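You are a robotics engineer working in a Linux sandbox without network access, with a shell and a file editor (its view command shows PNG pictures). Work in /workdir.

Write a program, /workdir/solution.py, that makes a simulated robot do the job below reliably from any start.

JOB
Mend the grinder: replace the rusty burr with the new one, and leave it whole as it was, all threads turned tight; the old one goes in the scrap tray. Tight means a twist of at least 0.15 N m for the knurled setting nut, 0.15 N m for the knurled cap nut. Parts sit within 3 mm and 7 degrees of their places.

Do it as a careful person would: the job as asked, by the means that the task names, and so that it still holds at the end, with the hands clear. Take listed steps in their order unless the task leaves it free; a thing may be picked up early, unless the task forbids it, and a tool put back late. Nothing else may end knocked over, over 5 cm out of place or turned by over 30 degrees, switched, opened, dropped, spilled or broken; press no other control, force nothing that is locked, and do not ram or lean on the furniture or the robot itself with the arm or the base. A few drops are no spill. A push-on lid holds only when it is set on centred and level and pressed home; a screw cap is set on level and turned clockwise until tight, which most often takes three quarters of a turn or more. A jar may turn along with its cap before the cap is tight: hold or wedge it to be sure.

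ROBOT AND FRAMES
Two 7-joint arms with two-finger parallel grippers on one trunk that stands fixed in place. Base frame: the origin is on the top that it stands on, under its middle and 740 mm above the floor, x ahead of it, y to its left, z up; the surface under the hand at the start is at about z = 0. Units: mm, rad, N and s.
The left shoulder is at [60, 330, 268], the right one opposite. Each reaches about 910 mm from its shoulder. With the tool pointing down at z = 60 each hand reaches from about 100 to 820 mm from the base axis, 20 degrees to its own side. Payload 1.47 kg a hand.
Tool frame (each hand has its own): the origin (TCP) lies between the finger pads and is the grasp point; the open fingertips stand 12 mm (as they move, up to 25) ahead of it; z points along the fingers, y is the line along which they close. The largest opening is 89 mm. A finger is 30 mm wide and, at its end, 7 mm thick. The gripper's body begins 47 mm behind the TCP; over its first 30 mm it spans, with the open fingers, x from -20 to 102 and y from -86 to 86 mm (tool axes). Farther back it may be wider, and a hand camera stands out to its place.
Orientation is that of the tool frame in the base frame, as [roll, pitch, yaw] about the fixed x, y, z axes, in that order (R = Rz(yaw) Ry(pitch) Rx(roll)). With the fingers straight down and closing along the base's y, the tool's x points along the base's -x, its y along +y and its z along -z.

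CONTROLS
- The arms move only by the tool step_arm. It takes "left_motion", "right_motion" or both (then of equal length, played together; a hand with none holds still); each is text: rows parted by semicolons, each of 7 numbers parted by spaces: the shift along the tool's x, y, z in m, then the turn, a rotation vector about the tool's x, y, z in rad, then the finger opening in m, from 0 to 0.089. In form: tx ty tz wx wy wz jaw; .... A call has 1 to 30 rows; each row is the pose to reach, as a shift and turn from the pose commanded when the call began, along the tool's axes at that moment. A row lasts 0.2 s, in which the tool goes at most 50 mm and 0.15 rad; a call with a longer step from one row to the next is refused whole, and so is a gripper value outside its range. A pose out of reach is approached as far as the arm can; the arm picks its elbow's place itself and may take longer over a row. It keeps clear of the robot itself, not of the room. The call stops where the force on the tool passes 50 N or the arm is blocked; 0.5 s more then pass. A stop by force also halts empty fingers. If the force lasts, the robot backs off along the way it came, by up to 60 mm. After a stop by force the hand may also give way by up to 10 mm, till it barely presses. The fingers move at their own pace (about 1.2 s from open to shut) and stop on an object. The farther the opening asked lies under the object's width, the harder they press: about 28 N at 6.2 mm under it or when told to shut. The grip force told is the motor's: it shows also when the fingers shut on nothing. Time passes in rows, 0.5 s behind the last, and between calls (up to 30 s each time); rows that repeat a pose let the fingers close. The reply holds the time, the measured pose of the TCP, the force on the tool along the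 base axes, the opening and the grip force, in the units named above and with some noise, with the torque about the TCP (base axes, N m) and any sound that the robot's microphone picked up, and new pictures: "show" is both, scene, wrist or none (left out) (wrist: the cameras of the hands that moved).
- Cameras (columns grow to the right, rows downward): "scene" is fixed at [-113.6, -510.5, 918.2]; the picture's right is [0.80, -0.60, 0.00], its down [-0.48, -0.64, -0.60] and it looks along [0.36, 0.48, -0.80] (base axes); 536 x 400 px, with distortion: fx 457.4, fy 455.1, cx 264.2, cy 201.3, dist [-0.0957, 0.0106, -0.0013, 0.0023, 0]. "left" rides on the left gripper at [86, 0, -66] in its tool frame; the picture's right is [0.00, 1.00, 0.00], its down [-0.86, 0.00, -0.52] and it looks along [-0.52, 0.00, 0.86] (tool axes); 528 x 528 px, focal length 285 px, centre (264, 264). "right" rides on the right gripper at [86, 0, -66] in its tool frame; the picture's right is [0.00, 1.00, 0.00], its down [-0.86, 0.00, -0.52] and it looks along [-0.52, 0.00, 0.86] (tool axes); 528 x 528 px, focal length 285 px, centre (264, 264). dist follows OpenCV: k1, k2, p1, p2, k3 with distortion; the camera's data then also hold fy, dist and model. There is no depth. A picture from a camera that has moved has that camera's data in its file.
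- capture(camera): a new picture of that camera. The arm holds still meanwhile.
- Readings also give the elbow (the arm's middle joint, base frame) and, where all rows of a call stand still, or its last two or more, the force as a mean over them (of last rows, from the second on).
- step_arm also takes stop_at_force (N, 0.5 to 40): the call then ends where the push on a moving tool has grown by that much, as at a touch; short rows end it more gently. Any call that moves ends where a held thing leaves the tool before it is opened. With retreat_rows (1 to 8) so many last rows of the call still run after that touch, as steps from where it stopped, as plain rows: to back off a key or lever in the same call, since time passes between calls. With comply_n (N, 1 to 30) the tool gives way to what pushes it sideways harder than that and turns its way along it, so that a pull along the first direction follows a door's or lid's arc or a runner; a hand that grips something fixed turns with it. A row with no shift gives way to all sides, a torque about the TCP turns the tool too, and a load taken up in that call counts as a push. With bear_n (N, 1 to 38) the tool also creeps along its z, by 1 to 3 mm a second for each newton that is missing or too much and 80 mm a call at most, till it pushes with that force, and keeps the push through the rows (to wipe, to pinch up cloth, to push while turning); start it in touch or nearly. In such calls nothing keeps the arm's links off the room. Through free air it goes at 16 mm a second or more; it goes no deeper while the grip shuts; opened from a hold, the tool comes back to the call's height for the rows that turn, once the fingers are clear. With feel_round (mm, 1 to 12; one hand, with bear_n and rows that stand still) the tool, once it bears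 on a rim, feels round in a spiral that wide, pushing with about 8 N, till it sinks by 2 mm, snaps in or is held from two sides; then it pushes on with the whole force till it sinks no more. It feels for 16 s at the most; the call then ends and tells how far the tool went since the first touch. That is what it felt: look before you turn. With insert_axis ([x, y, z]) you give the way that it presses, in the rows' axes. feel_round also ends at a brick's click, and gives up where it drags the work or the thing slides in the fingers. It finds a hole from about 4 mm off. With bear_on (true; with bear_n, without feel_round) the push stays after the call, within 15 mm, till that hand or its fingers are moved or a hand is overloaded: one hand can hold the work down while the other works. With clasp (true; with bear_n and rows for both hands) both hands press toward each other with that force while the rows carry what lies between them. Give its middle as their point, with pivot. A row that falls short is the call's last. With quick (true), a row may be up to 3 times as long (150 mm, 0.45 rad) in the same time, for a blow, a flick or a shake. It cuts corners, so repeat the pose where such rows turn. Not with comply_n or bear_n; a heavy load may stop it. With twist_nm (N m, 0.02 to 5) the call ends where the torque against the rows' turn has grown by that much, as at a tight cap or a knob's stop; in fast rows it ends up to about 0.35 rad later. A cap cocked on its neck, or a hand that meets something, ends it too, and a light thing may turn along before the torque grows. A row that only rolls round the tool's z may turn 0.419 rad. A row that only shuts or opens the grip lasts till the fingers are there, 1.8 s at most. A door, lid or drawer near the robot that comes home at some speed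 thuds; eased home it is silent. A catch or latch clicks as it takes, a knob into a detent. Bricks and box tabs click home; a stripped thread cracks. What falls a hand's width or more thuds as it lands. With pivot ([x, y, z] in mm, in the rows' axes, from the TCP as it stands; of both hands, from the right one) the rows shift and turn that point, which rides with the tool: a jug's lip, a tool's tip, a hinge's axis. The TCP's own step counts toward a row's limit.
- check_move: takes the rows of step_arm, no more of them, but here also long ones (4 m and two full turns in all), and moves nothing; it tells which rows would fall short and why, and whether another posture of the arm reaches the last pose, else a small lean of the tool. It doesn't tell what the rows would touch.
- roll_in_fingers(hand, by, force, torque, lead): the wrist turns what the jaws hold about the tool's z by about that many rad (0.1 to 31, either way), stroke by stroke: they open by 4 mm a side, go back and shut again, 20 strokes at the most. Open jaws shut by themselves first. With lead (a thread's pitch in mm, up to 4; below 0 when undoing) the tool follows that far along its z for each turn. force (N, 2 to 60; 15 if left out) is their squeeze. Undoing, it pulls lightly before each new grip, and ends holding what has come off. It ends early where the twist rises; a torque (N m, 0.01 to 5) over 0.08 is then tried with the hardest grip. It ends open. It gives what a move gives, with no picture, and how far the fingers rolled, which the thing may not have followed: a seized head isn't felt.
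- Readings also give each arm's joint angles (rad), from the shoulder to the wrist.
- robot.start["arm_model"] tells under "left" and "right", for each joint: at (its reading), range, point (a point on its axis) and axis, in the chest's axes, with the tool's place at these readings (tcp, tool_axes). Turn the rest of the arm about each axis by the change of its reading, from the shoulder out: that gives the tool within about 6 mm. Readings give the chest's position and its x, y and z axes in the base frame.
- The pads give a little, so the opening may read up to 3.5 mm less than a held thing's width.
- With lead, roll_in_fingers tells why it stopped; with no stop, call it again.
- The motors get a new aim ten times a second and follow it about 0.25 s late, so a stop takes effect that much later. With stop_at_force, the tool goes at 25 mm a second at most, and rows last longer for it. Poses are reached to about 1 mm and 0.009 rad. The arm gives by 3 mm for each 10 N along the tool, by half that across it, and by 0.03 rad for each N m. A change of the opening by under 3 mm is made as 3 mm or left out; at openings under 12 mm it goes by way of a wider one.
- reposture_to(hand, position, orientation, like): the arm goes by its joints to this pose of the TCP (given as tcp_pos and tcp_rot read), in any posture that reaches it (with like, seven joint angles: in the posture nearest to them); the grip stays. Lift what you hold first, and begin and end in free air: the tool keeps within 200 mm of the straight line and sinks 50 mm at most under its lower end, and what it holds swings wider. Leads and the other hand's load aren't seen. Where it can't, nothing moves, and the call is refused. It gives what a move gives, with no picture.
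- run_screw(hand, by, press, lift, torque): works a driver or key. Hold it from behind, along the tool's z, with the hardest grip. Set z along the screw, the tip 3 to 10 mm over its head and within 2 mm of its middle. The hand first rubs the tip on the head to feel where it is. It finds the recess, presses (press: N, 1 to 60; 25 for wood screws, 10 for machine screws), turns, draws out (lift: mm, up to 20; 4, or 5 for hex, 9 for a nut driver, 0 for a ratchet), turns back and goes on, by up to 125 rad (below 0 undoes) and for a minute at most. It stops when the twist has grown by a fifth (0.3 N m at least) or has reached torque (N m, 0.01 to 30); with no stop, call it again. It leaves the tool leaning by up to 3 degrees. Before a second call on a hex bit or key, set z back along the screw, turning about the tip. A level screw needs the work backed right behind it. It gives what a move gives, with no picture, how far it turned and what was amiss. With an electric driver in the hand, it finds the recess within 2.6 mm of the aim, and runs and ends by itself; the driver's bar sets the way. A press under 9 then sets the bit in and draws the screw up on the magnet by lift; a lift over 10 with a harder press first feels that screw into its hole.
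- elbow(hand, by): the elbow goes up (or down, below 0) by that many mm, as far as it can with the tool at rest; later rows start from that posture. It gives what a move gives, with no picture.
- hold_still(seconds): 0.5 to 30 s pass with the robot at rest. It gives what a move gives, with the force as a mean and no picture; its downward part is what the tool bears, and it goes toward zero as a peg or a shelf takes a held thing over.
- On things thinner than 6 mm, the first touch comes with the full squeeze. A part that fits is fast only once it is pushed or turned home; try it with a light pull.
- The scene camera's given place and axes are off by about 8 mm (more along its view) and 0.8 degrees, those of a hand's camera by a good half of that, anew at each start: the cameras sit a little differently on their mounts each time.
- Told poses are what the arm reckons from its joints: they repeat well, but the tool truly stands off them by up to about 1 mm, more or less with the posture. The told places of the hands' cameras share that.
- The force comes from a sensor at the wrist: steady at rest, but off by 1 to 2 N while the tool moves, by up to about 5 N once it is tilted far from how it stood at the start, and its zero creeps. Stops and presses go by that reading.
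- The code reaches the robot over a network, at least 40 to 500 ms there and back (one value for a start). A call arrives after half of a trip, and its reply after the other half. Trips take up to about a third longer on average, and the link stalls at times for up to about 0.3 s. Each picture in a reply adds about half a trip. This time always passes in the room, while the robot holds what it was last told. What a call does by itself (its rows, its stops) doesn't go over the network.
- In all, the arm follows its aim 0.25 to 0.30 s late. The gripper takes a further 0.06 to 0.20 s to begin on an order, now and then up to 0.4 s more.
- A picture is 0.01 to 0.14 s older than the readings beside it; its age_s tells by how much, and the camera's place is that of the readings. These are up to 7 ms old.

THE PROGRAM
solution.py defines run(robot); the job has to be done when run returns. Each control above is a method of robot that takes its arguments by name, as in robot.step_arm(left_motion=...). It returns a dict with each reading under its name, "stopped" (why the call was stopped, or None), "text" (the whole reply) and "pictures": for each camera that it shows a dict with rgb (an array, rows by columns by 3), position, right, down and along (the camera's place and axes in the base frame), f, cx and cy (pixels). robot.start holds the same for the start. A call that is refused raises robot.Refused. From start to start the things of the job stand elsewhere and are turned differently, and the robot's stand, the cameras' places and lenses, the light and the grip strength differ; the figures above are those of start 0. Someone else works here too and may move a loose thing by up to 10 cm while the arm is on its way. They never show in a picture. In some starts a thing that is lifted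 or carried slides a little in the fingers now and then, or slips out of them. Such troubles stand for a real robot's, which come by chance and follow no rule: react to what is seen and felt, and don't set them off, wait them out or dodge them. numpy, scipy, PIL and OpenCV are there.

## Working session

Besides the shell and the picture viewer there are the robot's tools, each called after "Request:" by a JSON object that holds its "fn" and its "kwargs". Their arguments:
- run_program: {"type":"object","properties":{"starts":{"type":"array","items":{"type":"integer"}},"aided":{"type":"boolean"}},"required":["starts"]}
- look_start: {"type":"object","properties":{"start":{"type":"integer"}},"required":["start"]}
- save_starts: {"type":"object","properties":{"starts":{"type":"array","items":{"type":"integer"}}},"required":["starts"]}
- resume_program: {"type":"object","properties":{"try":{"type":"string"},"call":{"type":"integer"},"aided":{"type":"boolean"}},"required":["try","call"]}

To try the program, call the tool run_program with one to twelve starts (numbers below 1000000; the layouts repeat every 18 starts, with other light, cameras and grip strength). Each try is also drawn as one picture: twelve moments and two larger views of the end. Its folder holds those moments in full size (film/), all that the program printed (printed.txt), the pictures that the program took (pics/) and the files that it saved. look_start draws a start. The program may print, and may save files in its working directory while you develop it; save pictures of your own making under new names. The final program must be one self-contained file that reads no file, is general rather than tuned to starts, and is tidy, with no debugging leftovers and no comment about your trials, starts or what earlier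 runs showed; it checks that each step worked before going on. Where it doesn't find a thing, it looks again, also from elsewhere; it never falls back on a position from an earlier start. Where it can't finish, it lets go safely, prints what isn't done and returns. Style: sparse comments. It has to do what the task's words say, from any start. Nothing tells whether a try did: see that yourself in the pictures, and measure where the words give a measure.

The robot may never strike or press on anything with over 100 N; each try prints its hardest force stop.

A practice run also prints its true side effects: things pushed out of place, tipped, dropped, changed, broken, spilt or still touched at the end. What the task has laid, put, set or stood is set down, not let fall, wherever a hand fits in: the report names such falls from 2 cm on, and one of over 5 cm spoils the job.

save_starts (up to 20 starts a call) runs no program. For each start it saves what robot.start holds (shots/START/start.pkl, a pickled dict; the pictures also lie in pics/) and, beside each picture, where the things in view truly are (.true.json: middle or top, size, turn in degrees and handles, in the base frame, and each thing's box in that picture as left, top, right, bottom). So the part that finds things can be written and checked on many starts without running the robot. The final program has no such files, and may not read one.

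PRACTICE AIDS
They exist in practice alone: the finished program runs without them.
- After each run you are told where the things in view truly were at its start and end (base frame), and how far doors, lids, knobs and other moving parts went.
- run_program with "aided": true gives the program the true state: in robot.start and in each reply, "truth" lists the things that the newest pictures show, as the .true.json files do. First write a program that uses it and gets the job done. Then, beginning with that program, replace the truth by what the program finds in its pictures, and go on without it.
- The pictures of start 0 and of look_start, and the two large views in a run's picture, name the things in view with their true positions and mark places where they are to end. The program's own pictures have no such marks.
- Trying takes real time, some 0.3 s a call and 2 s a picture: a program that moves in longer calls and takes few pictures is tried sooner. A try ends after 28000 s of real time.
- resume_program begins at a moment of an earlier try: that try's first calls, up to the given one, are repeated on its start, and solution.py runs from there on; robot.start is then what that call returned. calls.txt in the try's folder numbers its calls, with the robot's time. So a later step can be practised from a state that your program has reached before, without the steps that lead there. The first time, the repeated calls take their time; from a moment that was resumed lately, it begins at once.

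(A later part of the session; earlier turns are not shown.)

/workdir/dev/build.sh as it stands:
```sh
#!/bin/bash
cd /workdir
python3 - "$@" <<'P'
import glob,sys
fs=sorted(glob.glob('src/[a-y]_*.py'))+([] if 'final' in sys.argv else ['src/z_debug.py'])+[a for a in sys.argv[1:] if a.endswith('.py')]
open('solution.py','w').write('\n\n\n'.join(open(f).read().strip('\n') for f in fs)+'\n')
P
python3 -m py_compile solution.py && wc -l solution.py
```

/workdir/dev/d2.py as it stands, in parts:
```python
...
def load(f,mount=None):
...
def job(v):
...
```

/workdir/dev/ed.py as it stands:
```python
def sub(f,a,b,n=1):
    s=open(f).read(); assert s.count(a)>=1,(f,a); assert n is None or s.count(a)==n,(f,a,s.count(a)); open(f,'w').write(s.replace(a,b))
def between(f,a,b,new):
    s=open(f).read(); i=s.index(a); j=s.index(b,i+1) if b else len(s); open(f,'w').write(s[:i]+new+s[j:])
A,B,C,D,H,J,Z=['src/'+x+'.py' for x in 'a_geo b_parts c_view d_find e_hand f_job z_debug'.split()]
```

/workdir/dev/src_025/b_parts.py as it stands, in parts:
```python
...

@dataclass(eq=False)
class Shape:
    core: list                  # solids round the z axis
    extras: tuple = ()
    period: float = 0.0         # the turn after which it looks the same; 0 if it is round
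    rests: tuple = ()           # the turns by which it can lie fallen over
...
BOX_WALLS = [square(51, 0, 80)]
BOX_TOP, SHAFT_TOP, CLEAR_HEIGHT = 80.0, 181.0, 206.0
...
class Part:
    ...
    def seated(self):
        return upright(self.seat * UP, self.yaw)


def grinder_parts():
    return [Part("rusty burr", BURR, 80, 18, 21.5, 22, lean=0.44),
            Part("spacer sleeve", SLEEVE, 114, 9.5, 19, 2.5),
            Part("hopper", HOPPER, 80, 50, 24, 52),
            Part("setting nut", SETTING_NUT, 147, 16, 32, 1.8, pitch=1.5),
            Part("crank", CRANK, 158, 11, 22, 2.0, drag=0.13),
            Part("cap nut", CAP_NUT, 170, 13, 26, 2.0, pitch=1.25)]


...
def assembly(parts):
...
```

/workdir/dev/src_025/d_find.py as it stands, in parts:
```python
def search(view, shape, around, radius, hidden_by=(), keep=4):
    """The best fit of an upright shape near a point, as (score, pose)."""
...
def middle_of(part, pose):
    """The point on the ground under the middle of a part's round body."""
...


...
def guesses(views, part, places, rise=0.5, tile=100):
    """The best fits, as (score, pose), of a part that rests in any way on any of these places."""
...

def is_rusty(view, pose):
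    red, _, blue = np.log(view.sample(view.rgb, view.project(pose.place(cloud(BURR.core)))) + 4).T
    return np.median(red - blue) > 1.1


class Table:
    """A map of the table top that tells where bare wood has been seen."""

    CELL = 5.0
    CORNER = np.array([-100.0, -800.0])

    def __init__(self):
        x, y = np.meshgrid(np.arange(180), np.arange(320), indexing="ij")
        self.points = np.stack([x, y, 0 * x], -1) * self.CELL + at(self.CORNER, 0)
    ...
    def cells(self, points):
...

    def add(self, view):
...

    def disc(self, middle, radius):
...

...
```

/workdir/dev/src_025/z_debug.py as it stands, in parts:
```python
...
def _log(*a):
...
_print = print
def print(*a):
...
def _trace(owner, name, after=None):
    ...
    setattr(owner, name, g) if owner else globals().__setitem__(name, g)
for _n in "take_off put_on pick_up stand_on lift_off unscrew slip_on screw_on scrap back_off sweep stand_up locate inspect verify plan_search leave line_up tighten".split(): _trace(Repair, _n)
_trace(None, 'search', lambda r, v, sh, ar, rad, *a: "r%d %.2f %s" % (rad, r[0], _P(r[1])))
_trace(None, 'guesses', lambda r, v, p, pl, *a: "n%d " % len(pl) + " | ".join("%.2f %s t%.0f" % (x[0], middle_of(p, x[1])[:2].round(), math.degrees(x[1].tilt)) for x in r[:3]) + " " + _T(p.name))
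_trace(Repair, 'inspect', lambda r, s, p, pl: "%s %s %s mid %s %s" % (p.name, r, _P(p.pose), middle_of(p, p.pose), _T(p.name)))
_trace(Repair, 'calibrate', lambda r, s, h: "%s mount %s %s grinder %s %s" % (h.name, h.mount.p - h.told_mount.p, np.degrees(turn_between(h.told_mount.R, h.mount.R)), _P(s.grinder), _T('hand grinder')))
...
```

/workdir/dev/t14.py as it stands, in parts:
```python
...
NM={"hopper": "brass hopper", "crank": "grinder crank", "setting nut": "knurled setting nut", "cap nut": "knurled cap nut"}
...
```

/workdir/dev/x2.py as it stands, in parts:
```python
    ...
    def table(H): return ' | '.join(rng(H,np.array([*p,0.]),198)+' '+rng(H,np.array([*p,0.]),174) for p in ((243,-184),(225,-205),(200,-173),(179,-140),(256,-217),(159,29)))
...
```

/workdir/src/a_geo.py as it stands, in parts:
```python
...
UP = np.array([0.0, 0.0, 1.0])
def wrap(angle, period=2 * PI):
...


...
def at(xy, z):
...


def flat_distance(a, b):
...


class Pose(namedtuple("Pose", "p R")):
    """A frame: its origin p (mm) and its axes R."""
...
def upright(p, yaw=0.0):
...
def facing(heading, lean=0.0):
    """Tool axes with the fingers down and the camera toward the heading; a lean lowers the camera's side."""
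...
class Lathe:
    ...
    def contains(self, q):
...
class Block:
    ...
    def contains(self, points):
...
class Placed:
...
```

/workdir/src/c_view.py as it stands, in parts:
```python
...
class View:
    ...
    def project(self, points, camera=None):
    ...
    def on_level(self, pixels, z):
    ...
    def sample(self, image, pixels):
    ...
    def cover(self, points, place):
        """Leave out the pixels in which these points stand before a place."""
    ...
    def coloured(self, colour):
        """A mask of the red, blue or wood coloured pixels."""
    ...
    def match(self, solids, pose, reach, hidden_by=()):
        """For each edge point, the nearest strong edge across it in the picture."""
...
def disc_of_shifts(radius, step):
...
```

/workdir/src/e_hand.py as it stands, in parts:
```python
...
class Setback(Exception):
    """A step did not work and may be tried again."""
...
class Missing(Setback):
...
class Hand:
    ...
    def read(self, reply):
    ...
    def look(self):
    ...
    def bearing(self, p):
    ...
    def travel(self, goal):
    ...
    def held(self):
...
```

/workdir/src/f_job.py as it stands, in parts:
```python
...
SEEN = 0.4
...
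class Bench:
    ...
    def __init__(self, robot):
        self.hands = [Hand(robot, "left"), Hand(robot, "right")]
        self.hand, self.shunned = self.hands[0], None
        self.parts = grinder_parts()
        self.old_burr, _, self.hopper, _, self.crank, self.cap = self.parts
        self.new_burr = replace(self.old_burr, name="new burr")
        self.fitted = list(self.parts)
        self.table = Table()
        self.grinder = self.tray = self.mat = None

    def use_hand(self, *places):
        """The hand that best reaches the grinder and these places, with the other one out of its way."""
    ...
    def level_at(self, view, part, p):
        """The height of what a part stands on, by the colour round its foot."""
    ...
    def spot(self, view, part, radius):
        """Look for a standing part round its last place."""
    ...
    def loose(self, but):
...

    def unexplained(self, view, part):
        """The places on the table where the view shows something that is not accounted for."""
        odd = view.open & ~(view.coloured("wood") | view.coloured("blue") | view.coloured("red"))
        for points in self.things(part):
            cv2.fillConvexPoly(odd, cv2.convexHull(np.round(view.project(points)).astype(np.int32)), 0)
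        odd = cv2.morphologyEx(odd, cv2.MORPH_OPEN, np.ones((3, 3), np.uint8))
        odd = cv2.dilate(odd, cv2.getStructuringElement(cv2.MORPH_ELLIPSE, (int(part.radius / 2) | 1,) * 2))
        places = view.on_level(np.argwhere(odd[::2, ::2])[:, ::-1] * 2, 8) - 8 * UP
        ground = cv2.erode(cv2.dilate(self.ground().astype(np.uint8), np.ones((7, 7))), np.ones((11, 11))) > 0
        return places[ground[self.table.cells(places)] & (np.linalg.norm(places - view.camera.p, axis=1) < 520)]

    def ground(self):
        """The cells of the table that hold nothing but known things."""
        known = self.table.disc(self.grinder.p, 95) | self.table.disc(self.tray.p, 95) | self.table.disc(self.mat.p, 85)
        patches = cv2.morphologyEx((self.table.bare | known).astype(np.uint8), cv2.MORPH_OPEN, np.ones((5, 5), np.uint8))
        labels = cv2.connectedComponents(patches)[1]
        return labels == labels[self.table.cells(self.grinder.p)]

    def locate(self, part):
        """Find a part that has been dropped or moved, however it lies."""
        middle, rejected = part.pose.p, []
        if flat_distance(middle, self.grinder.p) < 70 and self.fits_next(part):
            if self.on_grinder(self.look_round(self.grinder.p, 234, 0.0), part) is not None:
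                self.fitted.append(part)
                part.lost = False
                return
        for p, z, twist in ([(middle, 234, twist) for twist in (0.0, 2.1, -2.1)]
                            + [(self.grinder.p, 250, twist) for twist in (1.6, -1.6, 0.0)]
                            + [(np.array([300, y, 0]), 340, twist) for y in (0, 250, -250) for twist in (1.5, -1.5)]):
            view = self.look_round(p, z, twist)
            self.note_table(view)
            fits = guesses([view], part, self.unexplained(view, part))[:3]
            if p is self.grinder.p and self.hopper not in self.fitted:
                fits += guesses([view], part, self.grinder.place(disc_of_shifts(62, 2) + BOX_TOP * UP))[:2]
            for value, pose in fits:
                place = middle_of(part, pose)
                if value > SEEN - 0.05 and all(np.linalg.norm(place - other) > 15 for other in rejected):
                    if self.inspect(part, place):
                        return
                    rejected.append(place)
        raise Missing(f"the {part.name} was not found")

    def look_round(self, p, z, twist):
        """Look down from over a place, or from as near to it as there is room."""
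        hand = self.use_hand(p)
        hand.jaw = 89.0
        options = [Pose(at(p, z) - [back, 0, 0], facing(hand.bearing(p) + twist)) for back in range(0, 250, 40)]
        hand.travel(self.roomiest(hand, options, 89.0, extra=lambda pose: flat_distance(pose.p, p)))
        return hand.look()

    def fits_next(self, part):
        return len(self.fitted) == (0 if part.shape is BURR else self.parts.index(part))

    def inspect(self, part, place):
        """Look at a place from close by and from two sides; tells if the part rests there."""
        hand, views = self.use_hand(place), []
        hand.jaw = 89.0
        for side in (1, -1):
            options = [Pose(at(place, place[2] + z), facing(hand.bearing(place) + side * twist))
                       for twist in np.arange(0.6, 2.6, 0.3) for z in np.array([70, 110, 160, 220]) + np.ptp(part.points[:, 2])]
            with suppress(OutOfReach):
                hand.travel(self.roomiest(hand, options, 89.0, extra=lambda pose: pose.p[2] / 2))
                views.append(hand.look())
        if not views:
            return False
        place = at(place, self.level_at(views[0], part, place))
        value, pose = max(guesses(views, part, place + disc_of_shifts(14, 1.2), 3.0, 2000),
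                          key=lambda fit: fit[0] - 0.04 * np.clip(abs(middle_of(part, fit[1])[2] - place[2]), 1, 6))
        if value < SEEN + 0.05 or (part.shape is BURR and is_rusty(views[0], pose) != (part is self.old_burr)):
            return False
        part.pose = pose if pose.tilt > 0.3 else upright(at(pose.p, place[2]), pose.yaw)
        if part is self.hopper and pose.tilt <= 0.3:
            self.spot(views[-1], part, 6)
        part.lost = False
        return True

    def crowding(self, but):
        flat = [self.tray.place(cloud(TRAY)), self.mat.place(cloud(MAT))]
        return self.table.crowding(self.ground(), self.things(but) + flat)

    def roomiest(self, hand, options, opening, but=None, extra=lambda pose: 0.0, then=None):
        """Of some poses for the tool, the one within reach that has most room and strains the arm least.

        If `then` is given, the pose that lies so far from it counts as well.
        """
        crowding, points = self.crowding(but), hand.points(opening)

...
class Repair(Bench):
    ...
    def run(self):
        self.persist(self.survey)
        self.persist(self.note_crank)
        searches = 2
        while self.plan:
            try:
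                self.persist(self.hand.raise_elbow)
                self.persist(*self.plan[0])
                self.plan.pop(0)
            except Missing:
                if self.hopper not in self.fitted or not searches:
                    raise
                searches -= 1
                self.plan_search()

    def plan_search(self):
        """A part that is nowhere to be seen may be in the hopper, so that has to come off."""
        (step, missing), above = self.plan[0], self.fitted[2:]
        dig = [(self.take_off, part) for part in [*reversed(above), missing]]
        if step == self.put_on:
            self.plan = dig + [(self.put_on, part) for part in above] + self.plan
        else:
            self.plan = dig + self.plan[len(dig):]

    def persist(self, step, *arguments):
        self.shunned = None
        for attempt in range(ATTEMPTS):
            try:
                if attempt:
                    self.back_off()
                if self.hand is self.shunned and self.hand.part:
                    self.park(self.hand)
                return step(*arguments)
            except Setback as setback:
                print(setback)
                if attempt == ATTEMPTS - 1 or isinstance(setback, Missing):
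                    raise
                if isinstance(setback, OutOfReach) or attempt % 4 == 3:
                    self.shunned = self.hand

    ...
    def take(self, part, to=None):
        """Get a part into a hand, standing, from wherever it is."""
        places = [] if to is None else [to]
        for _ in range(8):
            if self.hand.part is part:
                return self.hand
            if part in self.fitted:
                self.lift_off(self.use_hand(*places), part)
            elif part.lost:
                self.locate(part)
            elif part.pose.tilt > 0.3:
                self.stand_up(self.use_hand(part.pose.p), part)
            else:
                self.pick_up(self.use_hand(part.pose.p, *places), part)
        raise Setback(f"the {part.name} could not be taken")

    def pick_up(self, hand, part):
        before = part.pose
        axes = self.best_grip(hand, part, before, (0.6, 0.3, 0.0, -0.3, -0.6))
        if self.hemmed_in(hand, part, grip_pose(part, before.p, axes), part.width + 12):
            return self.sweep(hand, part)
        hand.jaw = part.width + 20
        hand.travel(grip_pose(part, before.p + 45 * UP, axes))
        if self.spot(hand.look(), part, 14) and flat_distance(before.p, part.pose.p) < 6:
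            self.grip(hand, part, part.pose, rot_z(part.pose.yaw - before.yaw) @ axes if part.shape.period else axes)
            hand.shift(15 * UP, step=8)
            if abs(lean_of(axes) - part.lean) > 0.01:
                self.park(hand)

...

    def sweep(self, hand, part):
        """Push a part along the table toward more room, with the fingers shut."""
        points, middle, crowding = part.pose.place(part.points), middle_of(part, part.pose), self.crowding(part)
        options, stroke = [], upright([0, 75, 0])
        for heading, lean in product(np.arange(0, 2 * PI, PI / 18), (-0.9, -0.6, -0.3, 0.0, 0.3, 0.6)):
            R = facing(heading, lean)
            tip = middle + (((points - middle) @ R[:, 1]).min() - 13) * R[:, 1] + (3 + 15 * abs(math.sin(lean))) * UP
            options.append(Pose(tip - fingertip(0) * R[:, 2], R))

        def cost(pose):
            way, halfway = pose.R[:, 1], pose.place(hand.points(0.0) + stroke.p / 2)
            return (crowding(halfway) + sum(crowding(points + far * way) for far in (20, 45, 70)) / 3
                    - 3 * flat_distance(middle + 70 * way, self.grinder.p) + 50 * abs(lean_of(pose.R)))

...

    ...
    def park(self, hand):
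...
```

```bash
cd /workdir; python3 - <<'P'
exec(open('dev/ed.py').read())
sub(B,'''@dataclass(eq=False)
class Part:
    name: str
    shape: Shape
''','''STEEL, BRASS, RUST, BLACK = (-0.1, -0.15, -0.2), (0.15, 1.15, -0.55), (0.73, 1.2, -1.25), (0.0, 0.0, -1.15)


@dataclass(eq=False)
class Part:
    name: str
    shape: Shape
    tint: tuple
''')
sub(B,'''        return upright(self.seat * UP, self.yaw)
''','''        return upright(self.seat * UP, self.yaw)

    def unlike(self, tints):
        """How far tints lie from the part's own; up to 2 they are much the same."""
        return np.linalg.norm((tints - self.tint) / (0.17, 0.35, 0.5), axis=-1)
''')
for a,b in (('BURR, 80','BURR, RUST, 80'),('SLEEVE, 114','SLEEVE, BRASS, 114'),('HOPPER, 80','HOPPER, BRASS, 80'),('SETTING_NUT, 147','SETTING_NUT, STEEL, 147'),('CRANK, 158','CRANK, BLACK, 158'),('CAP_NUT, 170','CAP_NUT, BRASS, 170')): sub(B,a,b)
sub(J,'replace(self.old_burr, name="new burr")','replace(self.old_burr, name="new burr", tint=STEEL)')
between(D,'def is_rusty(','class Table:','')
between(J,'    def unexplained(','    def ground(','''    def unexplained(self, view, part):
        """The places on the table where the view shows something of a part's colour that is not accounted for."""
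        odd = view.open & (part.unlike(view.tints) < 2.5) & ~(view.coloured("wood") | view.coloured("blue") | view.coloured("red"))
        for points in self.things(part):
            cv2.fillConvexPoly(odd, cv2.convexHull(np.round(view.project(points)).astype(np.int32)), 0)
        odd = cv2.morphologyEx(odd, cv2.MORPH_OPEN, np.ones((3, 3), np.uint8))
        odd = cv2.dilate(odd, cv2.getStructuringElement(cv2.MORPH_ELLIPSE, (int(part.radius / 2 + 2) | 1,) * 2))
        places = view.on_level(np.argwhere(odd[::2, ::2])[:, ::-1] * 2, 8) - 8 * UP
        return places[self.on_ground(places) & (np.linalg.norm(places - view.camera.p, axis=1) < 520)]

    def on_ground(self, points):
        closed = cv2.morphologyEx(self.ground().astype(np.uint8), cv2.MORPH_CLOSE, np.ones((11, 11), np.uint8))
        return closed[self.table.cells(points)] > 0

''')
between(J,'''            fits = guesses([view], part, self.unexplained''','    def look_round(','''            fits = guesses([view], part, self.unexplained(view, part))
            if p is self.grinder.p and self.hopper not in self.fitted:
                top = disc_of_shifts(64, 2)
                top = top[np.linalg.norm(top, axis=1) > 28 + 0.3 * part.radius]
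                fits += guesses([view], part, self.grinder.place(top + BOX_TOP * UP))
            for value, pose in self.weigh([view], part, fits)[:3]:
                place = middle_of(part, pose)
                if value > 0.25 and sum(np.linalg.norm(place - other) < 15 for other in rejected) < 1 + (value > SEEN):
                    if self.inspect(part, place):
                        return
                    rejected.append(place)
        raise Missing(f"the {part.name} was not found")

    def weigh(self, views, part, fits):
        """Fits, best first, with marks off for a wrong colour, for running into a known thing and for lying on clutter."""
        solids = ([Placed(solid, self.grinder) for solid in assembly(self.fitted) + BOX_WALLS]
                  + [Placed(solid, other.pose) for other in self.loose(part) for solid in other.solids])

        def doubt(points):
            unlike = min(part.unlike(np.median(view.sample(view.tints, view.project(points)), axis=0)) for view in views)
            inside = np.any([solid.contains(points) for solid in solids], axis=0).mean()
            return 0.015 * max(0, unlike ** 2 - 2) + 2 * inside + 0.15 * (1 - self.on_ground(points).mean())

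        return sorted(((value - doubt(pose.place(part.points)), pose) for value, pose in fits), key=lambda fit: -fit[0])

''')
between(J,'    def inspect(','    def crowding(','''    def inspect(self, part, place):
        """Look at a place from close by and from two sides; tells if the part rests there."""
        hand, views, things = self.use_hand(place), [], np.vstack(self.things(part))
        hand.jaw = 89.0
        options = [Pose(at(place, place[2] + z), facing(hand.bearing(place) + twist))
                   for twist in np.arange(-2.4, 2.5, 0.3) for z in np.array([70, 110, 160, 220]) + np.ptp(part.points[:, 2])]

        def cost(pose):
            sight = np.linspace(place + 10 * UP, pose.place(hand.mount.p), 12)[1:9]
            gap = np.linalg.norm(things[::3, None] - sight, axis=2).min()
            again = any(abs(wrap(pose.yaw - view.tool.yaw)) < 1.3 for view in views)
            return pose.p[2] / 2 + 6 * max(0, 20 - gap) + 300 * again

        for _ in range(2):
            with suppress(OutOfReach):
                hand.travel(self.roomiest(hand, options, 89.0, extra=cost))
                views.append(hand.look())
                views[-1].cover(things, place + 10 * UP)
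        if not views:
            return False
        place = at(place, self.level_at(views[0], part, place))
        fits = guesses(views, part, place + disc_of_shifts(25, 1.5), 3.0, 2000)
        value, pose = self.weigh(views, part, [(value - 0.03 * np.clip(abs(middle_of(part, pose)[2] - place[2]) - 2, 0, 7), pose)
                                               for value, pose in fits])[0]
        if value < SEEN - 0.03:
            return False
        part.pose = pose if pose.tilt > 0.3 else upright(at(pose.p, self.level_at(views[0], part, pose.p)), pose.yaw)
        if part is self.hopper and pose.tilt <= 0.3:
            self.spot(views[-1], part, 6)
        part.lost = False
        return True

''')
sub(J,'''                if self.hopper not in self.fitted or not searches:
                    raise''','''                if self.hopper.lost or not searches:
                    raise''')
between(J,'    def plan_search(','    def persist(','''    def plan_search(self):
        """A part that is nowhere to be seen may be in or under the hopper, so that has to go."""
        (step, missing), above = self.plan[0], self.fitted[2:]
        dig = [(self.take_off, part) for part in [*reversed(above), missing]]
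        if self.hopper not in self.fitted:
            self.plan.insert(0, (self.move_aside, self.hopper))
        elif step == self.put_on:
            self.plan = dig + [(self.put_on, part) for part in above] + self.plan
        else:
            self.plan = dig + self.plan[len(dig):]

''')
sub(J,'''            if self.hand.part is part:
                return self.hand
            if part in self.fitted:''','''            if self.hand.part is part:
                return self.hand
            if self.hand.part:
                self.park(self.hand)
            if part in self.fitted:''')
sub(J,'return self.sweep(hand, part)','return self.make_room(hand, part)',2)
sub(J,'''    def sweep(self, hand, part):''','''    def make_room(self, hand, part):
        if self.hopper in self.loose(part) and flat_distance(self.hopper.pose.p, middle_of(part, part.pose)) < 105:
            self.move_aside(self.hopper)
            part.lost = True
        else:
            self.sweep(hand, part)

    def move_aside(self, part):
        hand = self.take(part)
        self.table.bare &= ~self.table.disc(part.pose.p, 50)
        self.park(hand)

    def sweep(self, hand, part):''')
sub(Z,'"take_off put_on pick_up','"move_aside take_off put_on pick_up')
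sub(Z,"_trace(Repair, 'inspect'","""_trace(Repair, 'weigh', lambda r, s, v, p, f: " | ".join("%.2f %s t%.0f" % (x[0], middle_of(p, x[1]).round(), math.degrees(x[1].tilt)) for x in r[:3]))
_trace(Repair, 'inspect'""")
P
dev/build.sh; sed -n '/^    def locate/,/^    def weigh/p' src/f_job.py
```

```text
1809 solution.py
    def locate(self, part):
        """Find a part that has been dropped or moved, however it lies."""
        middle, rejected = part.pose.p, []
        if flat_distance(middle, self.grinder.p) < 70 and self.fits_next(part):
            if self.on_grinder(self.look_round(self.grinder.p, 234, 0.0), part) is not None:
                self.fitted.append(part)
                part.lost = False
                return
        for p, z, twist in ([(middle, 234, twist) for twist in (0.0, 2.1, -2.1)]
                            + [(self.grinder.p, 250, twist) for twist in (1.6, -1.6, 0.0)]
                            + [(np.array([300, y, 0]), 340, twist) for y in (0, 250, -250) for twist in (1.5, -1.5)]):
            view = self.look_round(p, z, twist)
            self.note_table(view)
            fits = guesses([view], part, self.unexplained(view, part))
            if p is self.grinder.p and self.hopper not in self.fitted:
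                top = disc_of_shifts(64, 2)
                top = top[np.linalg.norm(top, axis=1) > 28 + 0.3 * part.radius]
                fits += guesses([view], part, self.grinder.place(top + BOX_TOP * UP))
            for value, pose in self.weigh([view], part, fits)[:3]:
                place = middle_of(part, pose)
                if value > 0.25 and sum(np.linalg.norm(place - other) < 15 for other in rejected) < 1 + (value > SEEN):
                    if self.inspect(part, place):
                        return
                    rejected.append(place)
        raise Missing(f"the {part.name} was not found")

    def weigh(self, views, part, fits):
```

```bash
cd /workdir; cat > dev/t21.py <<'P'
exec(open('dev/t14.py').read().split("if __name__")[0])
import multiprocessing as mp
cv2.setNumThreads(1)
def cases(pat):
    out=[]
    for d in sorted(glob.glob(pat)):
        state=None; seen=set()
        for l in open(d+'/log.txt'):
            m=re.match(r'\s*(\d+)\s+\S+ (.*)',l)
            if not m: continue
            s=m[2]
            if s.startswith('== locate'): name=s[10:].strip(); state='L'; cur=dict(run=d[5:],c=m[1],name=name,looks=[]); out.append(cur)
            elif s.startswith('== inspect'): state='I'
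            elif s.startswith('inspect'): state='L' if ' False ' in s else None
            elif s.startswith('=='): state=None
            elif state=='L' and s.startswith('look'): cur['looks'].append(d+'/'+s.split()[1]+'.pkl')
    return out
def one(e):
    res=''; truth=None
    for f in e['looks']:
        t=pickle.load(open(f,'rb'))['truth'].get(NM.get(e['name'],e['name']))
        if t: truth=t
    if not truth: return None
    for f in e['looks'][:7]:
        v=load(f); Jb=job(v); part=Jb.P[e['name']]
        if part in Jb.fitted: return None
        Jb.table.add(v)
        fits=Jb.weigh([v],part,guesses([v],part,Jb.unexplained(v,part)))[:3]; hit=False; res+=' |'
        for val,pose in fits:
            if val>0.25:
                c=pose.place((part.points.max(0)+part.points.min(0))/2); ok=flat_distance(c,truth['centre'])<25
                res+=' %s%.2f'%('T' if ok else 'f',val); hit|=ok
                if ok: break
        if hit: break
    return '%s %s %s %s t%d%s'%(e['run'][2:],e['c'],e['name'][:5],np.array(truth['centre']).astype(int),truth['tilt'],res)
if __name__=='__main__':
    E=[e for p in sys.argv[1:] for e in cases('runs/'+p+'_start*')]
    with mp.Pool(2) as p:
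        R=[r for r in p.map(one,E,1) if r]
    easy=[r for r in R if re.search(r't\d+ \| T\S+$',r)]
    print(len(easy),'at once; lowest',sorted(r[-4:] for r in easy)[:8]); print('\n'.join(r for r in R if r not in easy))
P
export OMP_NUM_THREADS=1 OPENBLAS_NUM_THREADS=1; time timeout 570 python3 dev/t21.py 025 020
```

```text
real	9m30.015s
user	0m0.402s
sys	0m0.072s
```

```bash
cd /workdir; pkill -f t21.py; export OMP_NUM_THREADS=1 OPENBLAS_NUM_THREADS=1; cat > /tmp/p.py <<'P'
import sys; sys.argv=['x']
src=open('dev/t21.py').read().split("if __name__=='__main__':\n    E=")[0]; exec(src)
E=cases('runs/025_start*'); print(len(E))
for e in E[:3]+E[8:9]:
    v=load(e['looks'][0]); Jb=job(v); part=Jb.P[e['name']]; t=time.time()
    pl=Jb.unexplained(v,part); t1=time.time(); g=guesses([v],part,pl); t2=time.time(); w=Jb.weigh([v],part,g); print(e['name'],len(pl),t1-t,t2-t1,time.time()-t2,[round(x[0],2) for x in w])
P
timeout 200 python3 /tmp/p.py
```

```text
37
new burr 3061 0.06058454513549805 2.6891520023345947 0.034342050552368164 [np.float64(0.44), np.float64(0.24), np.float64(0.19), np.float64(0.19), np.float64(0.11), np.float64(0.08)]
new burr 2530 0.04523468017578125 2.6325314044952393 0.033710479736328125 [np.float64(0.59), np.float64(0.42), np.float64(0.38), np.float64(0.34), np.float64(0.29), np.float64(0.07)]
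new burr 3210 0.04250001907348633 2.9701614379882812 0.03498077392578125 [np.float64(0.76), np.float64(0.5), np.float64(0.41), np.float64(0.39), np.float64(0.33), np.float64(0.14)]
spacer sleeve 857 0.042205095291137695 0.6527450084686279 0.03430366516113281 [np.float64(0.55), np.float64(0.53), np.float64(0.26), np.float64(0.19), np.float64(-0.22), np.float64(-0.34)]
```

```bash
cd /workdir; python3 - <<'P'
s=open('dev/t21.py').read()
s=s[:s.index("    with mp.Pool(2)")]+'''    k=int(os.environ['K'])
    for e in E[k::2]:
        t=time.time(); r=one(e)
        if r: print(r,'%ds'%(time.time()-t),flush=True)
'''
s=s.replace("e['looks'][:7]","e['looks'][:3 if e['name'] in ('hopper','crank') else 7]")
open('dev/t21.py','w').write(s)
P
export OMP_NUM_THREADS=1 OPENBLAS_NUM_THREADS=1; for k in 0 1; do K=$k timeout 560 python3 dev/t21.py 025 020 > /tmp/o$k.txt 2>&1 & done; wait; cat /tmp/o0.txt /tmp/o1.txt | sort | grep -vE "t[0-9]+ \| T[0-9.]+ [0-9]+s$"; cat /tmp/o0.txt /tmp/o1.txt | grep -E "t[0-9]+ \| T[0-9.]+ [0-9]+s$" | awk '{print $3,$(NF-1),$NF}' | sort | tr '\n' ';'
```

```text
0_start2 228 new b [ 367 -366   13] t103 | f0.50 T0.49 2s
0_start2 588 hoppe [504 209  47] t81 | f0.35 f0.27 | | f0.28 79s
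5_start1 232 new b [345 241  13] t103 | f0.44 | T0.52 8s
5_start16 232 new b [ 220 -113   13] t103 | f0.44 f0.30 | f0.37 T0.35 10s
5_start17 1113 space [ 257 -263   88] t0 | | f0.40 | | f0.43 f0.37 3s
5_start17 1476 setti [ 270 -295   13] t34 | f0.76 f0.69 f0.65 | f0.61 f0.53 f0.49 | T0.74 9s
5_start17 318 new b [ 161 -111   13] t103 | f0.60 T0.58 5s
5_start17 366 new b [230  -1  13] t103 | f0.51 f0.34 f0.30 | T0.43 7s
5_start17 609 space [ 257 -263   88] t0 | f0.58 f0.57 f0.46 | f0.51 f0.47 | | f0.47 f0.41 | f0.40 f0.33 5s
5_start17 843 space [ 257 -263   88] t0 | f0.76 f0.38 f0.32 | f0.53 f0.48 f0.44 1s
5_start17 934 space [ 257 -263   88] t0 | f0.50 f0.34 | f0.28 | f0.42 | f0.51 f0.32 2s
5_start8 237 new b [310 -59  37] t167 | f0.40 f0.33 | f0.40 f0.34 f0.30 | f0.52 f0.51 f0.47 | f0.40 f0.33 f0.30 | f0.53 f0.40 f0.36 | f0.47 f0.29 f0.25 | f0.55 f0.35 f0.33 30s
cap T0.92 1s;crank T0.60 26s;crank T0.70 25s;crank T0.77 33s;crank T0.79 19s;hoppe T0.75 85s;hoppe T0.76 88s;hoppe T0.77 96s;hoppe T0.78 83s;hoppe T0.82 80s;hoppe T0.84 60s;new T0.48 4s;new T0.49 3s;new T0.52 3s;new T0.52 4s;new T0.59 4s;new T0.60 4s;new T0.60 4s;new T0.63 4s;new T0.64 5s;new T0.65 3s;new T0.68 5s;new T0.68 5s;new T0.69 3s;new T0.72 5s;new T0.75 6s;new T0.76 3s;new T0.76 4s;new T0.76 4s;new T0.77 4s;new T0.78 5s;new T0.80 3s;new T0.82 3s;new T0.86 4s;setti T0.84 2s;space T0.42 0s;space T0.49 1s;space T0.54 1s;space T0.55 1s;space T0.56 1s;space T0.59 0s;space T0.59 1s;space T0.61 1s;space T0.62 1s;space T0.70 0s;space T0.74 0s;space T0.74 0s;space T0.75 1s;space T0.77 0s;space T0.78 1s;space T0.80 0s;
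```

```bash
cd /workdir; cat > dev/x10.py <<'P'
def print(*a): _log("!!", *a)
_done=set(); _send=Hand.send; _cnt={}
def _send2(self,rows,**o):
    key=_S['step']; J=_S['job']
    moving=np.linalg.norm(rows[-1][0])>30
    if self.part and self.part not in J.fitted and not o and moving and key not in _done and self.part.name in key:
        if key not in _cnt: _cnt[key]=int(_rng.integers(1,13 if 'put' in key else 6)) if _rng.random()<_PD else 9999
        if _cnt[key]<len(rows):
            k=_cnt[key]; _done.add(key); part=self.part; self.part=None; jaw=part.width+8
            rows=rows[:k]+[(a,b,jaw) for a,b,_ in rows[k:k+3]]
            try: _send(self,rows)
            except Setback: pass
            part.pose,part.lost=upright(at(self.held.p,0)),True
            _log('DROP',part.name,1,part.pose.p,key); raise Setback('dropped')
        _cnt[key]-=len(rows)
    return _send(self,rows,**o)
Hand.send=_send2
_run0=_run; _PD=0.45
def _run(robot):
    global _rng
    _rng=np.random.default_rng(int(robot.start['pictures']['left']['rgb'].sum()))
    _run0(robot); _print(len(_done),[(s.__name__,p.name) for s,p in _S['job'].plan[:1]])
P
dev/build.sh dev/x10.py
```

```text
1833 solution.py
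```

Request:
{"fn": "run_program", "kwargs": {"starts": [0,1,2,3,4,5,6,7], "aided": true}}

```text
start 0: the program ran to its end; ended at 5203 s after 7480 calls; force stops 0; side effects: none; picture: runs/026_start0/film.png
truly, at the start (base frame, mm): hand grinder middle [170.0, -125.0, 91.0], turned -117.0 degrees; new burr middle [265.0, -378.0, 23.0], turned -90.0 degrees; spacer sleeve middle [170.0, -125.0, 122.0], turned -117.0 degrees; brass hopper middle [170.0, -125.0, 114.0], turned -117.0 degrees; grinder crank middle [153.0, -159.0, 175.0], turned -117.0 degrees; knurled setting nut middle [170.0, -125.0, 152.0], turned -117.0 degrees; knurled cap nut middle [170.0, -125.0, 180.0], turned -117.0 degrees; rusty burr middle [170.0, -125.0, 97.0], turned -117.0 degrees; mill scrap top [263.0, 219.0, 4.0], turned -103.0 degrees; leaflet middle [542.0, -87.0, 133.0], turned -92.0 degrees; spares mat middle [265.0, -378.0, 3.0], turned -90.0 degrees; checked napkin middle [498.0, -454.0, 22.0], its own corners [[586.0, -397.0, 1.0], [525.0, -505.0, 1.0], [519.0, -530.0, 1.0], [391.0, -335.0, 1.0]], 26% lying open
truly, at the end (base frame, mm): hand grinder middle [170.0, -125.0, 91.0], turned -117.0 degrees; new burr middle [169.0, -125.0, 97.0], turned 51.0 degrees; spacer sleeve middle [170.0, -125.0, 122.0], turned -72.0 degrees; brass hopper middle [130.0, 40.0, 34.0], turned -76.0 degrees; grinder crank middle [326.0, -213.0, 18.0], turned -64.0 degrees; knurled setting nut middle [190.0, -130.0, 110.0], turned -89.0 degrees; knurled cap nut middle [230.0, 20.0, 10.0], turned 173.0 degrees; rusty burr middle [264.0, 219.0, 21.0], turned -83.0 degrees; mill scrap top [263.0, 219.0, 4.0], turned -103.0 degrees; spares mat middle [265.0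, -378.0, 3.0], turned -90.0 degrees; checked napkin middle [498.0, -454.0, 22.0], its own corners [[586.0, -397.0, 1.0], [525.0, -505.0, 1.0], [519.0, -530.0, 1.0], [391.0, -335.0, 1.0]], 26% lying open
truly, parts that move: hand grinder drawer slides from 0 (shut) to 60 (open) mm: 0 at the start, 0 to 0 on the way, 0 at the end
4 [('take_off', 'setting nut')]
end t5202 calls 7480

start 1: the program ran to its end; ended at 5815 s after 2963 calls; force stops 1, the hardest at 50 N; side effects: mill hopper was dropped, not set down; mill cap was dropped, not set down; mill nut was dropped, not set down; picture: runs/026_start1/film.png
truly, at the start (base frame, mm): hand grinder middle [305.0, 129.0, 91.0], turned -125.0 degrees; new burr middle [315.0, -178.0, 23.0], turned -90.0 degrees; spacer sleeve middle [305.0, 129.0, 122.0], turned -125.0 degrees; brass hopper middle [305.0, 129.0, 114.0], turned -125.0 degrees; grinder crank middle [284.0, 98.0, 175.0], turned -125.0 degrees; knurled setting nut middle [305.0, 129.0, 152.0], turned -125.0 degrees; knurled cap nut middle [305.0, 129.0, 180.0], turned -125.0 degrees; rusty burr middle [305.0, 129.0, 97.0], turned -125.0 degrees; mill scrap top [306.0, 396.0, 4.0], turned -97.0 degrees; leaflet middle [591.0, 112.0, 133.0], turned -94.0 degrees; hand grinder drawer middle [292.0, 138.0, 28.0], slid to 0.0 (shut 0.0, open 60.0); scrap tray middle [306.0, 396.0, 15.0], turned -97.0 degrees; leaflet middle [609.0, 352.0, 753.0], turned -90.0 degrees; yellow t-shirt middle [563.0, 491.0, 32.0], its own corners (two of the hem, then the upper outer ends) [[484.0, 487.0, 1.0], [556.0, 495.0, 1.0], [612.0, 393.0, 1.0], [509.0, 568.0, 1.0]], the middle of its top edge [647.0, 469.0, 5.0], 21% lying open; spares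 mat middle [315.0, -178.0, 3.0], turned -90.0 degrees
truly, at the end (base frame, mm): hand grinder middle [305.0, 129.0, 91.0], turned -125.0 degrees; new burr middle [305.0, 128.0, 97.0], turned -43.0 degrees; spacer sleeve middle [305.0, 128.0, 122.0], turned -74.0 degrees; brass hopper middle [306.0, 128.0, 114.0], turned 55.0 degrees; grinder crank middle [289.0, 97.0, 149.0], turned -118.0 degrees; knurled setting nut middle [305.0, 129.0, 152.0], turned 106.0 degrees; knurled cap nut middle [392.0, -21.0, 10.0], turned -31.0 degrees; rusty burr middle [306.0, 396.0, 21.0], turned -100.0 degrees; mill scrap top [306.0, 396.0, 4.0], turned -97.0 degrees; scrap tray middle [306.0, 396.0, 15.0], turned -97.0 degrees
truly, parts that move: hand grinder drawer slides from 0 (shut) to 60 (open) mm: 0 at the start, 0 to 0 on the way, 0 at the end
6 [('put_on', 'cap nut')]
end t5815 calls 2963

start 2: the program ran to its end; ended at 1643 s after 902 calls; force stops 0; side effects: mill scrap tipped; mill scrap was pushed out of place; mill scrap was dropped, not set down; mill cap was dropped, not set down; mill nut was dropped, not set down; picture: runs/026_start2/film.png
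truly, at the start (base frame, mm): hand grinder middle [179.0, -140.0, 91.0], turned -138.0 degrees; new burr middle [265.0, -378.0, 23.0], turned -90.0 degrees; spacer sleeve middle [179.0, -140.0, 122.0], turned -138.0 degrees; brass hopper middle [179.0, -140.0, 114.0], turned -138.0 degrees; grinder crank middle [151.0, -165.0, 175.0], turned -138.0 degrees; knurled setting nut middle [179.0, -140.0, 152.0], turned -138.0 degrees; knurled cap nut middle [179.0, -140.0, 180.0], turned -138.0 degrees; rusty burr middle [179.0, -140.0, 97.0], turned -138.0 degrees; mill scrap top [248.0, 197.0, 4.0], turned -73.0 degrees; leaflet middle [545.0, -70.0, 133.0], turned -90.0 degrees; checked napkin middle [498.0, -454.0, 22.0], its own corners [[586.0, -397.0, 1.0], [525.0, -505.0, 1.0], [519.0, -530.0, 1.0], [391.0, -335.0, 1.0]], 26% lying open; hand grinder drawer middle [167.0, -127.0, 28.0], slid to -0.0 (shut 0.0, open 60.0); spares mat middle [265.0, -378.0, 3.0], turned -90.0 degrees
truly, at the end (base frame, mm): hand grinder middle [179.0, -140.0, 91.0], turned -138.0 degrees; new burr middle [179.0, -140.0, 97.0], turned -6.0 degrees; spacer sleeve middle [179.0, -140.0, 122.0], turned -167.0 degrees; brass hopper middle [179.0, -141.0, 114.0], turned 42.0 degrees; grinder crank middle [152.0, -165.0, 175.0], turned -137.0 degrees; knurled setting nut middle [179.0, -140.0, 152.0], turned 169.0 degrees; knurled cap nut middle [179.0, -140.0, 180.0], turned 10.0 degrees; mill scrap top [188.0, 148.0, 32.0], turned -84.0 degrees; spares mat middle [265.0, -378.0, 3.0], turned -90.0 degrees; checked napkin middle [498.0, -454.0, 22.0], its own corners [[586.0, -397.0, 1.0], [525.0, -505.0, 1.0], [519.0, -530.0, 1.0], [391.0, -335.0, 1.0]], 26% lying open
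truly, parts that move: hand grinder drawer slides from 0 (shut) to 60 (open) mm: -0 at the start, -0 to -0 on the way, 0 at the end
6 []
end t1643 calls 902

start 3: the program ran to its end; ended at 806 s after 400 calls; force stops 0; side effects: none; picture: runs/026_start3/film.png
truly, at the start (base frame, mm): hand grinder middle [200.0, -173.0, 91.0], turned -32.0 degrees; new burr middle [265.0, -378.0, 23.0], turned -90.0 degrees; spacer sleeve middle [200.0, -173.0, 122.0], turned -32.0 degrees; brass hopper middle [200.0, -173.0, 114.0], turned -32.0 degrees; grinder crank middle [231.0, -192.0, 175.0], turned -32.0 degrees; knurled setting nut middle [200.0, -173.0, 152.0], turned -32.0 degrees; knurled cap nut middle [200.0, -173.0, 180.0], turned -32.0 degrees; rusty burr middle [200.0, -173.0, 97.0], turned -32.0 degrees; mill scrap top [263.0, 184.0, 4.0], turned -74.0 degrees; leaflet middle [553.0, -61.0, 133.0], turned -88.0 degrees; hand grinder drawer middle [191.0, -187.0, 28.0], slid to -0.0 (shut 0.0, open 60.0); spares mat middle [265.0, -378.0, 3.0], turned -90.0 degrees; checked napkin middle [498.0, -454.0, 22.0], its own corners [[586.0, -397.0, 1.0], [525.0, -505.0, 1.0], [519.0, -530.0, 1.0], [391.0, -335.0, 1.0]], 26% lying open
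truly, at the end (base frame, mm): hand grinder middle [200.0, -172.0, 91.0], turned -32.0 degrees; new burr middle [265.0, -378.0, 23.0], turned -90.0 degrees; spacer sleeve middle [200.0, -172.0, 122.0], turned -32.0 degrees; brass hopper middle [200.0, -172.0, 114.0], turned -32.0 degrees; grinder crank middle [387.0, -346.0, 10.0], turned 127.0 degrees; knurled setting nut middle [200.0, -172.0, 153.0], turned -32.0 degrees; knurled cap nut middle [290.0, -40.0, 10.0], turned -128.0 degrees; rusty burr middle [200.0, -172.0, 97.0], turned -32.0 degrees; mill scrap top [263.0, 184.0, 4.0], turned -74.0 degrees; spares mat middle [265.0, -378.0, 3.0], turned -90.0 degrees; checked napkin middle [498.0, -454.0, 22.0], its own corners [[586.0, -397.0, 1.0], [525.0, -505.0, 1.0], [519.0, -530.0, 1.0], [407.0, -342.0, 1.0]], 26% lying open
truly, parts that move: hand grinder drawer slides from 0 (shut) to 60 (open) mm: -0 at the start, -0 to -0 on the way, 0 at the end
1 [('take_off', 'crank')]
end t806 calls 400

start 4: the program ran to its end; ended at 1331 s after 1388 calls; force stops 0; side effects: none; picture: runs/026_start4/film.png
truly, at the start (base frame, mm): hand grinder middle [200.0, 82.0, 91.0], turned -110.0 degrees; new burr middle [265.0, -178.0, 23.0], turned -90.0 degrees; spacer sleeve middle [200.0, 82.0, 122.0], turned -110.0 degrees; brass hopper middle [200.0, 82.0, 114.0], turned -110.0 degrees; grinder crank middle [187.0, 47.0, 175.0], turned -110.0 degrees; knurled setting nut middle [200.0, 82.0, 152.0], turned -110.0 degrees; knurled cap nut middle [200.0, 82.0, 180.0], turned -110.0 degrees; mill scrap top [237.0, 390.0, 4.0], turned -77.0 degrees; leaflet middle [534.0, 105.0, 133.0], turned -86.0 degrees; yellow t-shirt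 middle [513.0, 491.0, 32.0], its own corners (two of the hem, then the upper outer ends) [[434.0, 487.0, 1.0], [506.0, 495.0, 1.0], [562.0, 393.0, 1.0], [459.0, 568.0, 1.0]], the middle of its top edge [597.0, 469.0, 5.0], 21% lying open; scrap tray middle [237.0, 390.0, 15.0], turned -77.0 degrees; leaflet middle [559.0, 352.0, 753.0], turned -90.0 degrees
truly, at the end (base frame, mm): hand grinder middle [200.0, 82.0, 91.0], turned -110.0 degrees; new burr middle [265.0, -178.0, 23.0], turned -90.0 degrees; spacer sleeve middle [200.0, 82.0, 122.0], turned -110.0 degrees; brass hopper middle [200.0, 82.0, 114.0], turned -110.0 degrees; grinder crank middle [118.0, -94.0, 18.0], turned -109.0 degrees; knurled setting nut middle [200.0, 82.0, 162.0], turned -142.0 degrees; knurled cap nut middle [350.0, 20.0, 10.0], turned 148.0 degrees; rusty burr middle [200.0, 82.0, 97.0], turned -110.0 degrees; mill scrap top [237.0, 390.0, 4.0], turned -77.0 degrees; scrap tray middle [237.0, 390.0, 15.0], turned -77.0 degrees; leaflet middle [559.0, 352.0, 753.0], turned -90.0 degrees; yellow t-shirt middle [513.0, 491.0, 32.0], its own corners (two of the hem, then the upper outer ends) [[434.0, 487.0, 1.0], [506.0, 495.0, 1.0], [562.0, 393.0, 1.0], [459.0, 568.0, 1.0]], the middle of its top edge [597.0, 469.0, 5.0], 21% lying open
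truly, parts that move: hand grinder drawer slides from 0 (shut) to 60 (open) mm: 0 at the start, 0 to 0 on the way, 0 at the end
1 [('take_off', 'hopper')]
end t1331 calls 1388

start 5: the program ran to its end; ended at 1432 s after 812 calls; force stops 0; side effects: none; picture: runs/026_start5/film.png
truly, at the start (base frame, mm): hand grinder middle [352.0, 159.0, 91.0], turned -72.0 degrees; new burr middle [265.0, -178.0, 23.0], turned -90.0 degrees; spacer sleeve middle [352.0, 159.0, 122.0], turned -72.0 degrees; brass hopper middle [352.0, 159.0, 114.0], turned -72.0 degrees; grinder crank middle [364.0, 124.0, 175.0], turned -72.0 degrees; knurled setting nut middle [352.0, 159.0, 152.0], turned -72.0 degrees; knurled cap nut middle [352.0, 159.0, 180.0], turned -72.0 degrees; rusty burr middle [352.0, 159.0, 97.0], turned -72.0 degrees; mill scrap top [256.0, 375.0, 4.0], turned -71.0 degrees; scrap tray middle [256.0, 375.0, 15.0], turned -71.0 degrees; leaflet middle [548.0, 82.0, 133.0], turned -88.0 degrees; hand grinder drawer middle [336.0, 154.0, 28.0], slid to 0.0 (shut 0.0, open 60.0); yellow t-shirt middle [513.0, 491.0, 32.0], its own corners (two of the hem, then the upper outer ends) [[434.0, 487.0, 1.0], [506.0, 495.0, 1.0], [562.0, 393.0, 1.0], [459.0, 568.0, 1.0]], the middle of its top edge [597.0, 469.0, 5.0], 21% lying open
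truly, at the end (base frame, mm): 
truly, parts that move: hand grinder drawer slides from 0 (shut) to 60 (open) mm: 0 at the start, 0 to 0 on the way, 0 at the end
3 [('put_on', 'setting nut')]
end t1432 calls 812

start 6: the program ran to its end; ended at 746 s after 614 calls; force stops 0; side effects: none; picture: runs/026_start6/film.png
truly, at the start (base frame, mm): hand grinder middle [178.0, -128.0, 91.0], turned -111.0 degrees; new burr middle [265.0, -378.0, 23.0], turned -90.0 degrees; brass hopper middle [178.0, -128.0, 114.0], turned -111.0 degrees; grinder crank middle [165.0, -163.0, 175.0], turned -111.0 degrees; knurled setting nut middle [178.0, -128.0, 152.0], turned -111.0 degrees; knurled cap nut middle [178.0, -128.0, 180.0], turned -111.0 degrees; rusty burr middle [178.0, -128.0, 97.0], turned -111.0 degrees; mill scrap top [262.0, 208.0, 4.0], turned -95.0 degrees; leaflet middle [559.0, 152.0, 753.0], turned -90.0 degrees; leaflet middle [526.0, -76.0, 133.0], turned -92.0 degrees; spares mat middle [265.0, -378.0, 3.0], turned -90.0 degrees; checked napkin middle [498.0, -454.0, 22.0], its own corners [[586.0, -397.0, 1.0], [525.0, -505.0, 1.0], [519.0, -530.0, 1.0], [391.0, -335.0, 1.0]], 26% lying open
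truly, at the end (base frame, mm): hand grinder middle [178.0, -128.0, 91.0], turned -111.0 degrees; new burr middle [265.0, -378.0, 23.0], turned -90.0 degrees; spacer sleeve middle [178.0, -128.0, 122.0], turned -111.0 degrees; brass hopper middle [178.0, -128.0, 114.0], turned -111.0 degrees; grinder crank middle [382.0, -61.0, 13.0], turned 149.0 degrees; knurled setting nut middle [178.0, -128.0, 153.0], turned -111.0 degrees; knurled cap nut middle [330.0, -181.0, 10.0], turned -151.0 degrees; rusty burr middle [178.0, -128.0, 97.0], turned -111.0 degrees; mill scrap top [262.0, 208.0, 4.0], turned -95.0 degrees; hand grinder drawer middle [162.0, -122.0, 28.0], slid to 0.0 (shut 0.0, open 60.0); spares mat middle [265.0, -378.0, 3.0], turned -90.0 degrees; checked napkin middle [498.0, -454.0, 22.0], its own corners [[586.0, -397.0, 1.0], [525.0, -505.0, 1.0], [519.0, -530.0, 1.0], [391.0, -335.0, 1.0]], 26% lying open
truly, parts that move: hand grinder drawer slides from 0 (shut) to 60 (open) mm: 0 at the start, 0 to 0 on the way, 0 at the end
2 [('take_off', 'crank')]
end t746 calls 614

start 7: the program ran to its end; ended at 1650 s after 912 calls; force stops 0; side effects: none; picture: runs/026_start7/film.png
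truly, at the start (base frame, mm): hand grinder middle [261.0, 95.0, 91.0], turned -66.0 degrees; new burr middle [265.0, -178.0, 23.0], turned -90.0 degrees; spacer sleeve middle [261.0, 95.0, 122.0], turned -66.0 degrees; brass hopper middle [261.0, 95.0, 114.0], turned -66.0 degrees; grinder crank middle [276.0, 61.0, 175.0], turned -66.0 degrees; knurled setting nut middle [261.0, 95.0, 152.0], turned -66.0 degrees; knurled cap nut middle [261.0, 95.0, 180.0], turned -66.0 degrees; rusty burr middle [261.0, 95.0, 97.0], turned -66.0 degrees; mill scrap top [260.0, 378.0, 4.0], turned -88.0 degrees; yellow t-shirt middle [513.0, 491.0, 32.0], its own corners (two of the hem, then the upper outer ends) [[434.0, 487.0, 1.0], [506.0, 495.0, 1.0], [562.0, 393.0, 1.0], [458.0, 568.0, 1.0]], the middle of its top edge [597.0, 469.0, 5.0], 21% lying open; leaflet middle [521.0, 82.0, 133.0], turned -94.0 degrees; scrap tray middle [260.0, 378.0, 15.0], turned -88.0 degrees; hand grinder drawer middle [245.0, 88.0, 28.0], slid to -0.0 (shut 0.0, open 60.0)
truly, at the end (base frame, mm): hand grinder middle [261.0, 95.0, 91.0], turned -66.0 degrees; new burr middle [260.0, 94.0, 97.0], turned -57.0 degrees; spacer sleeve middle [261.0, 94.0, 122.0], turned -109.0 degrees; brass hopper middle [261.0, 94.0, 114.0], turned -66.0 degrees; grinder crank middle [281.0, 62.0, 173.0], turned -58.0 degrees; knurled setting nut middle [261.0, 95.0, 152.0], turned 22.0 degrees; knurled cap nut middle [232.0, 57.0, 140.0], turned -24.0 degrees; rusty burr middle [260.0, 378.0, 21.0], turned 23.0 degrees; mill scrap top [260.0, 378.0, 4.0], turned -88.0 degrees; scrap tray middle [260.0, 378.0, 15.0], turned -88.0 degrees; yellow t-shirt middle [513.0, 491.0, 32.0], its own corners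 (two of the hem, then the upper outer ends) [[434.0, 487.0, 1.0], [506.0, 495.0, 1.0], [562.0, 393.0, 1.0], [458.0, 568.0, 1.0]], the middle of its top edge [597.0, 469.0, 5.0], 21% lying open
truly, parts that move: hand grinder drawer slides from 0 (shut) to 60 (open) mm: -0 at the start, -0 to -0 on the way, 0 at the end
4 [('put_on', 'cap nut')]
end t1650 calls 912
```

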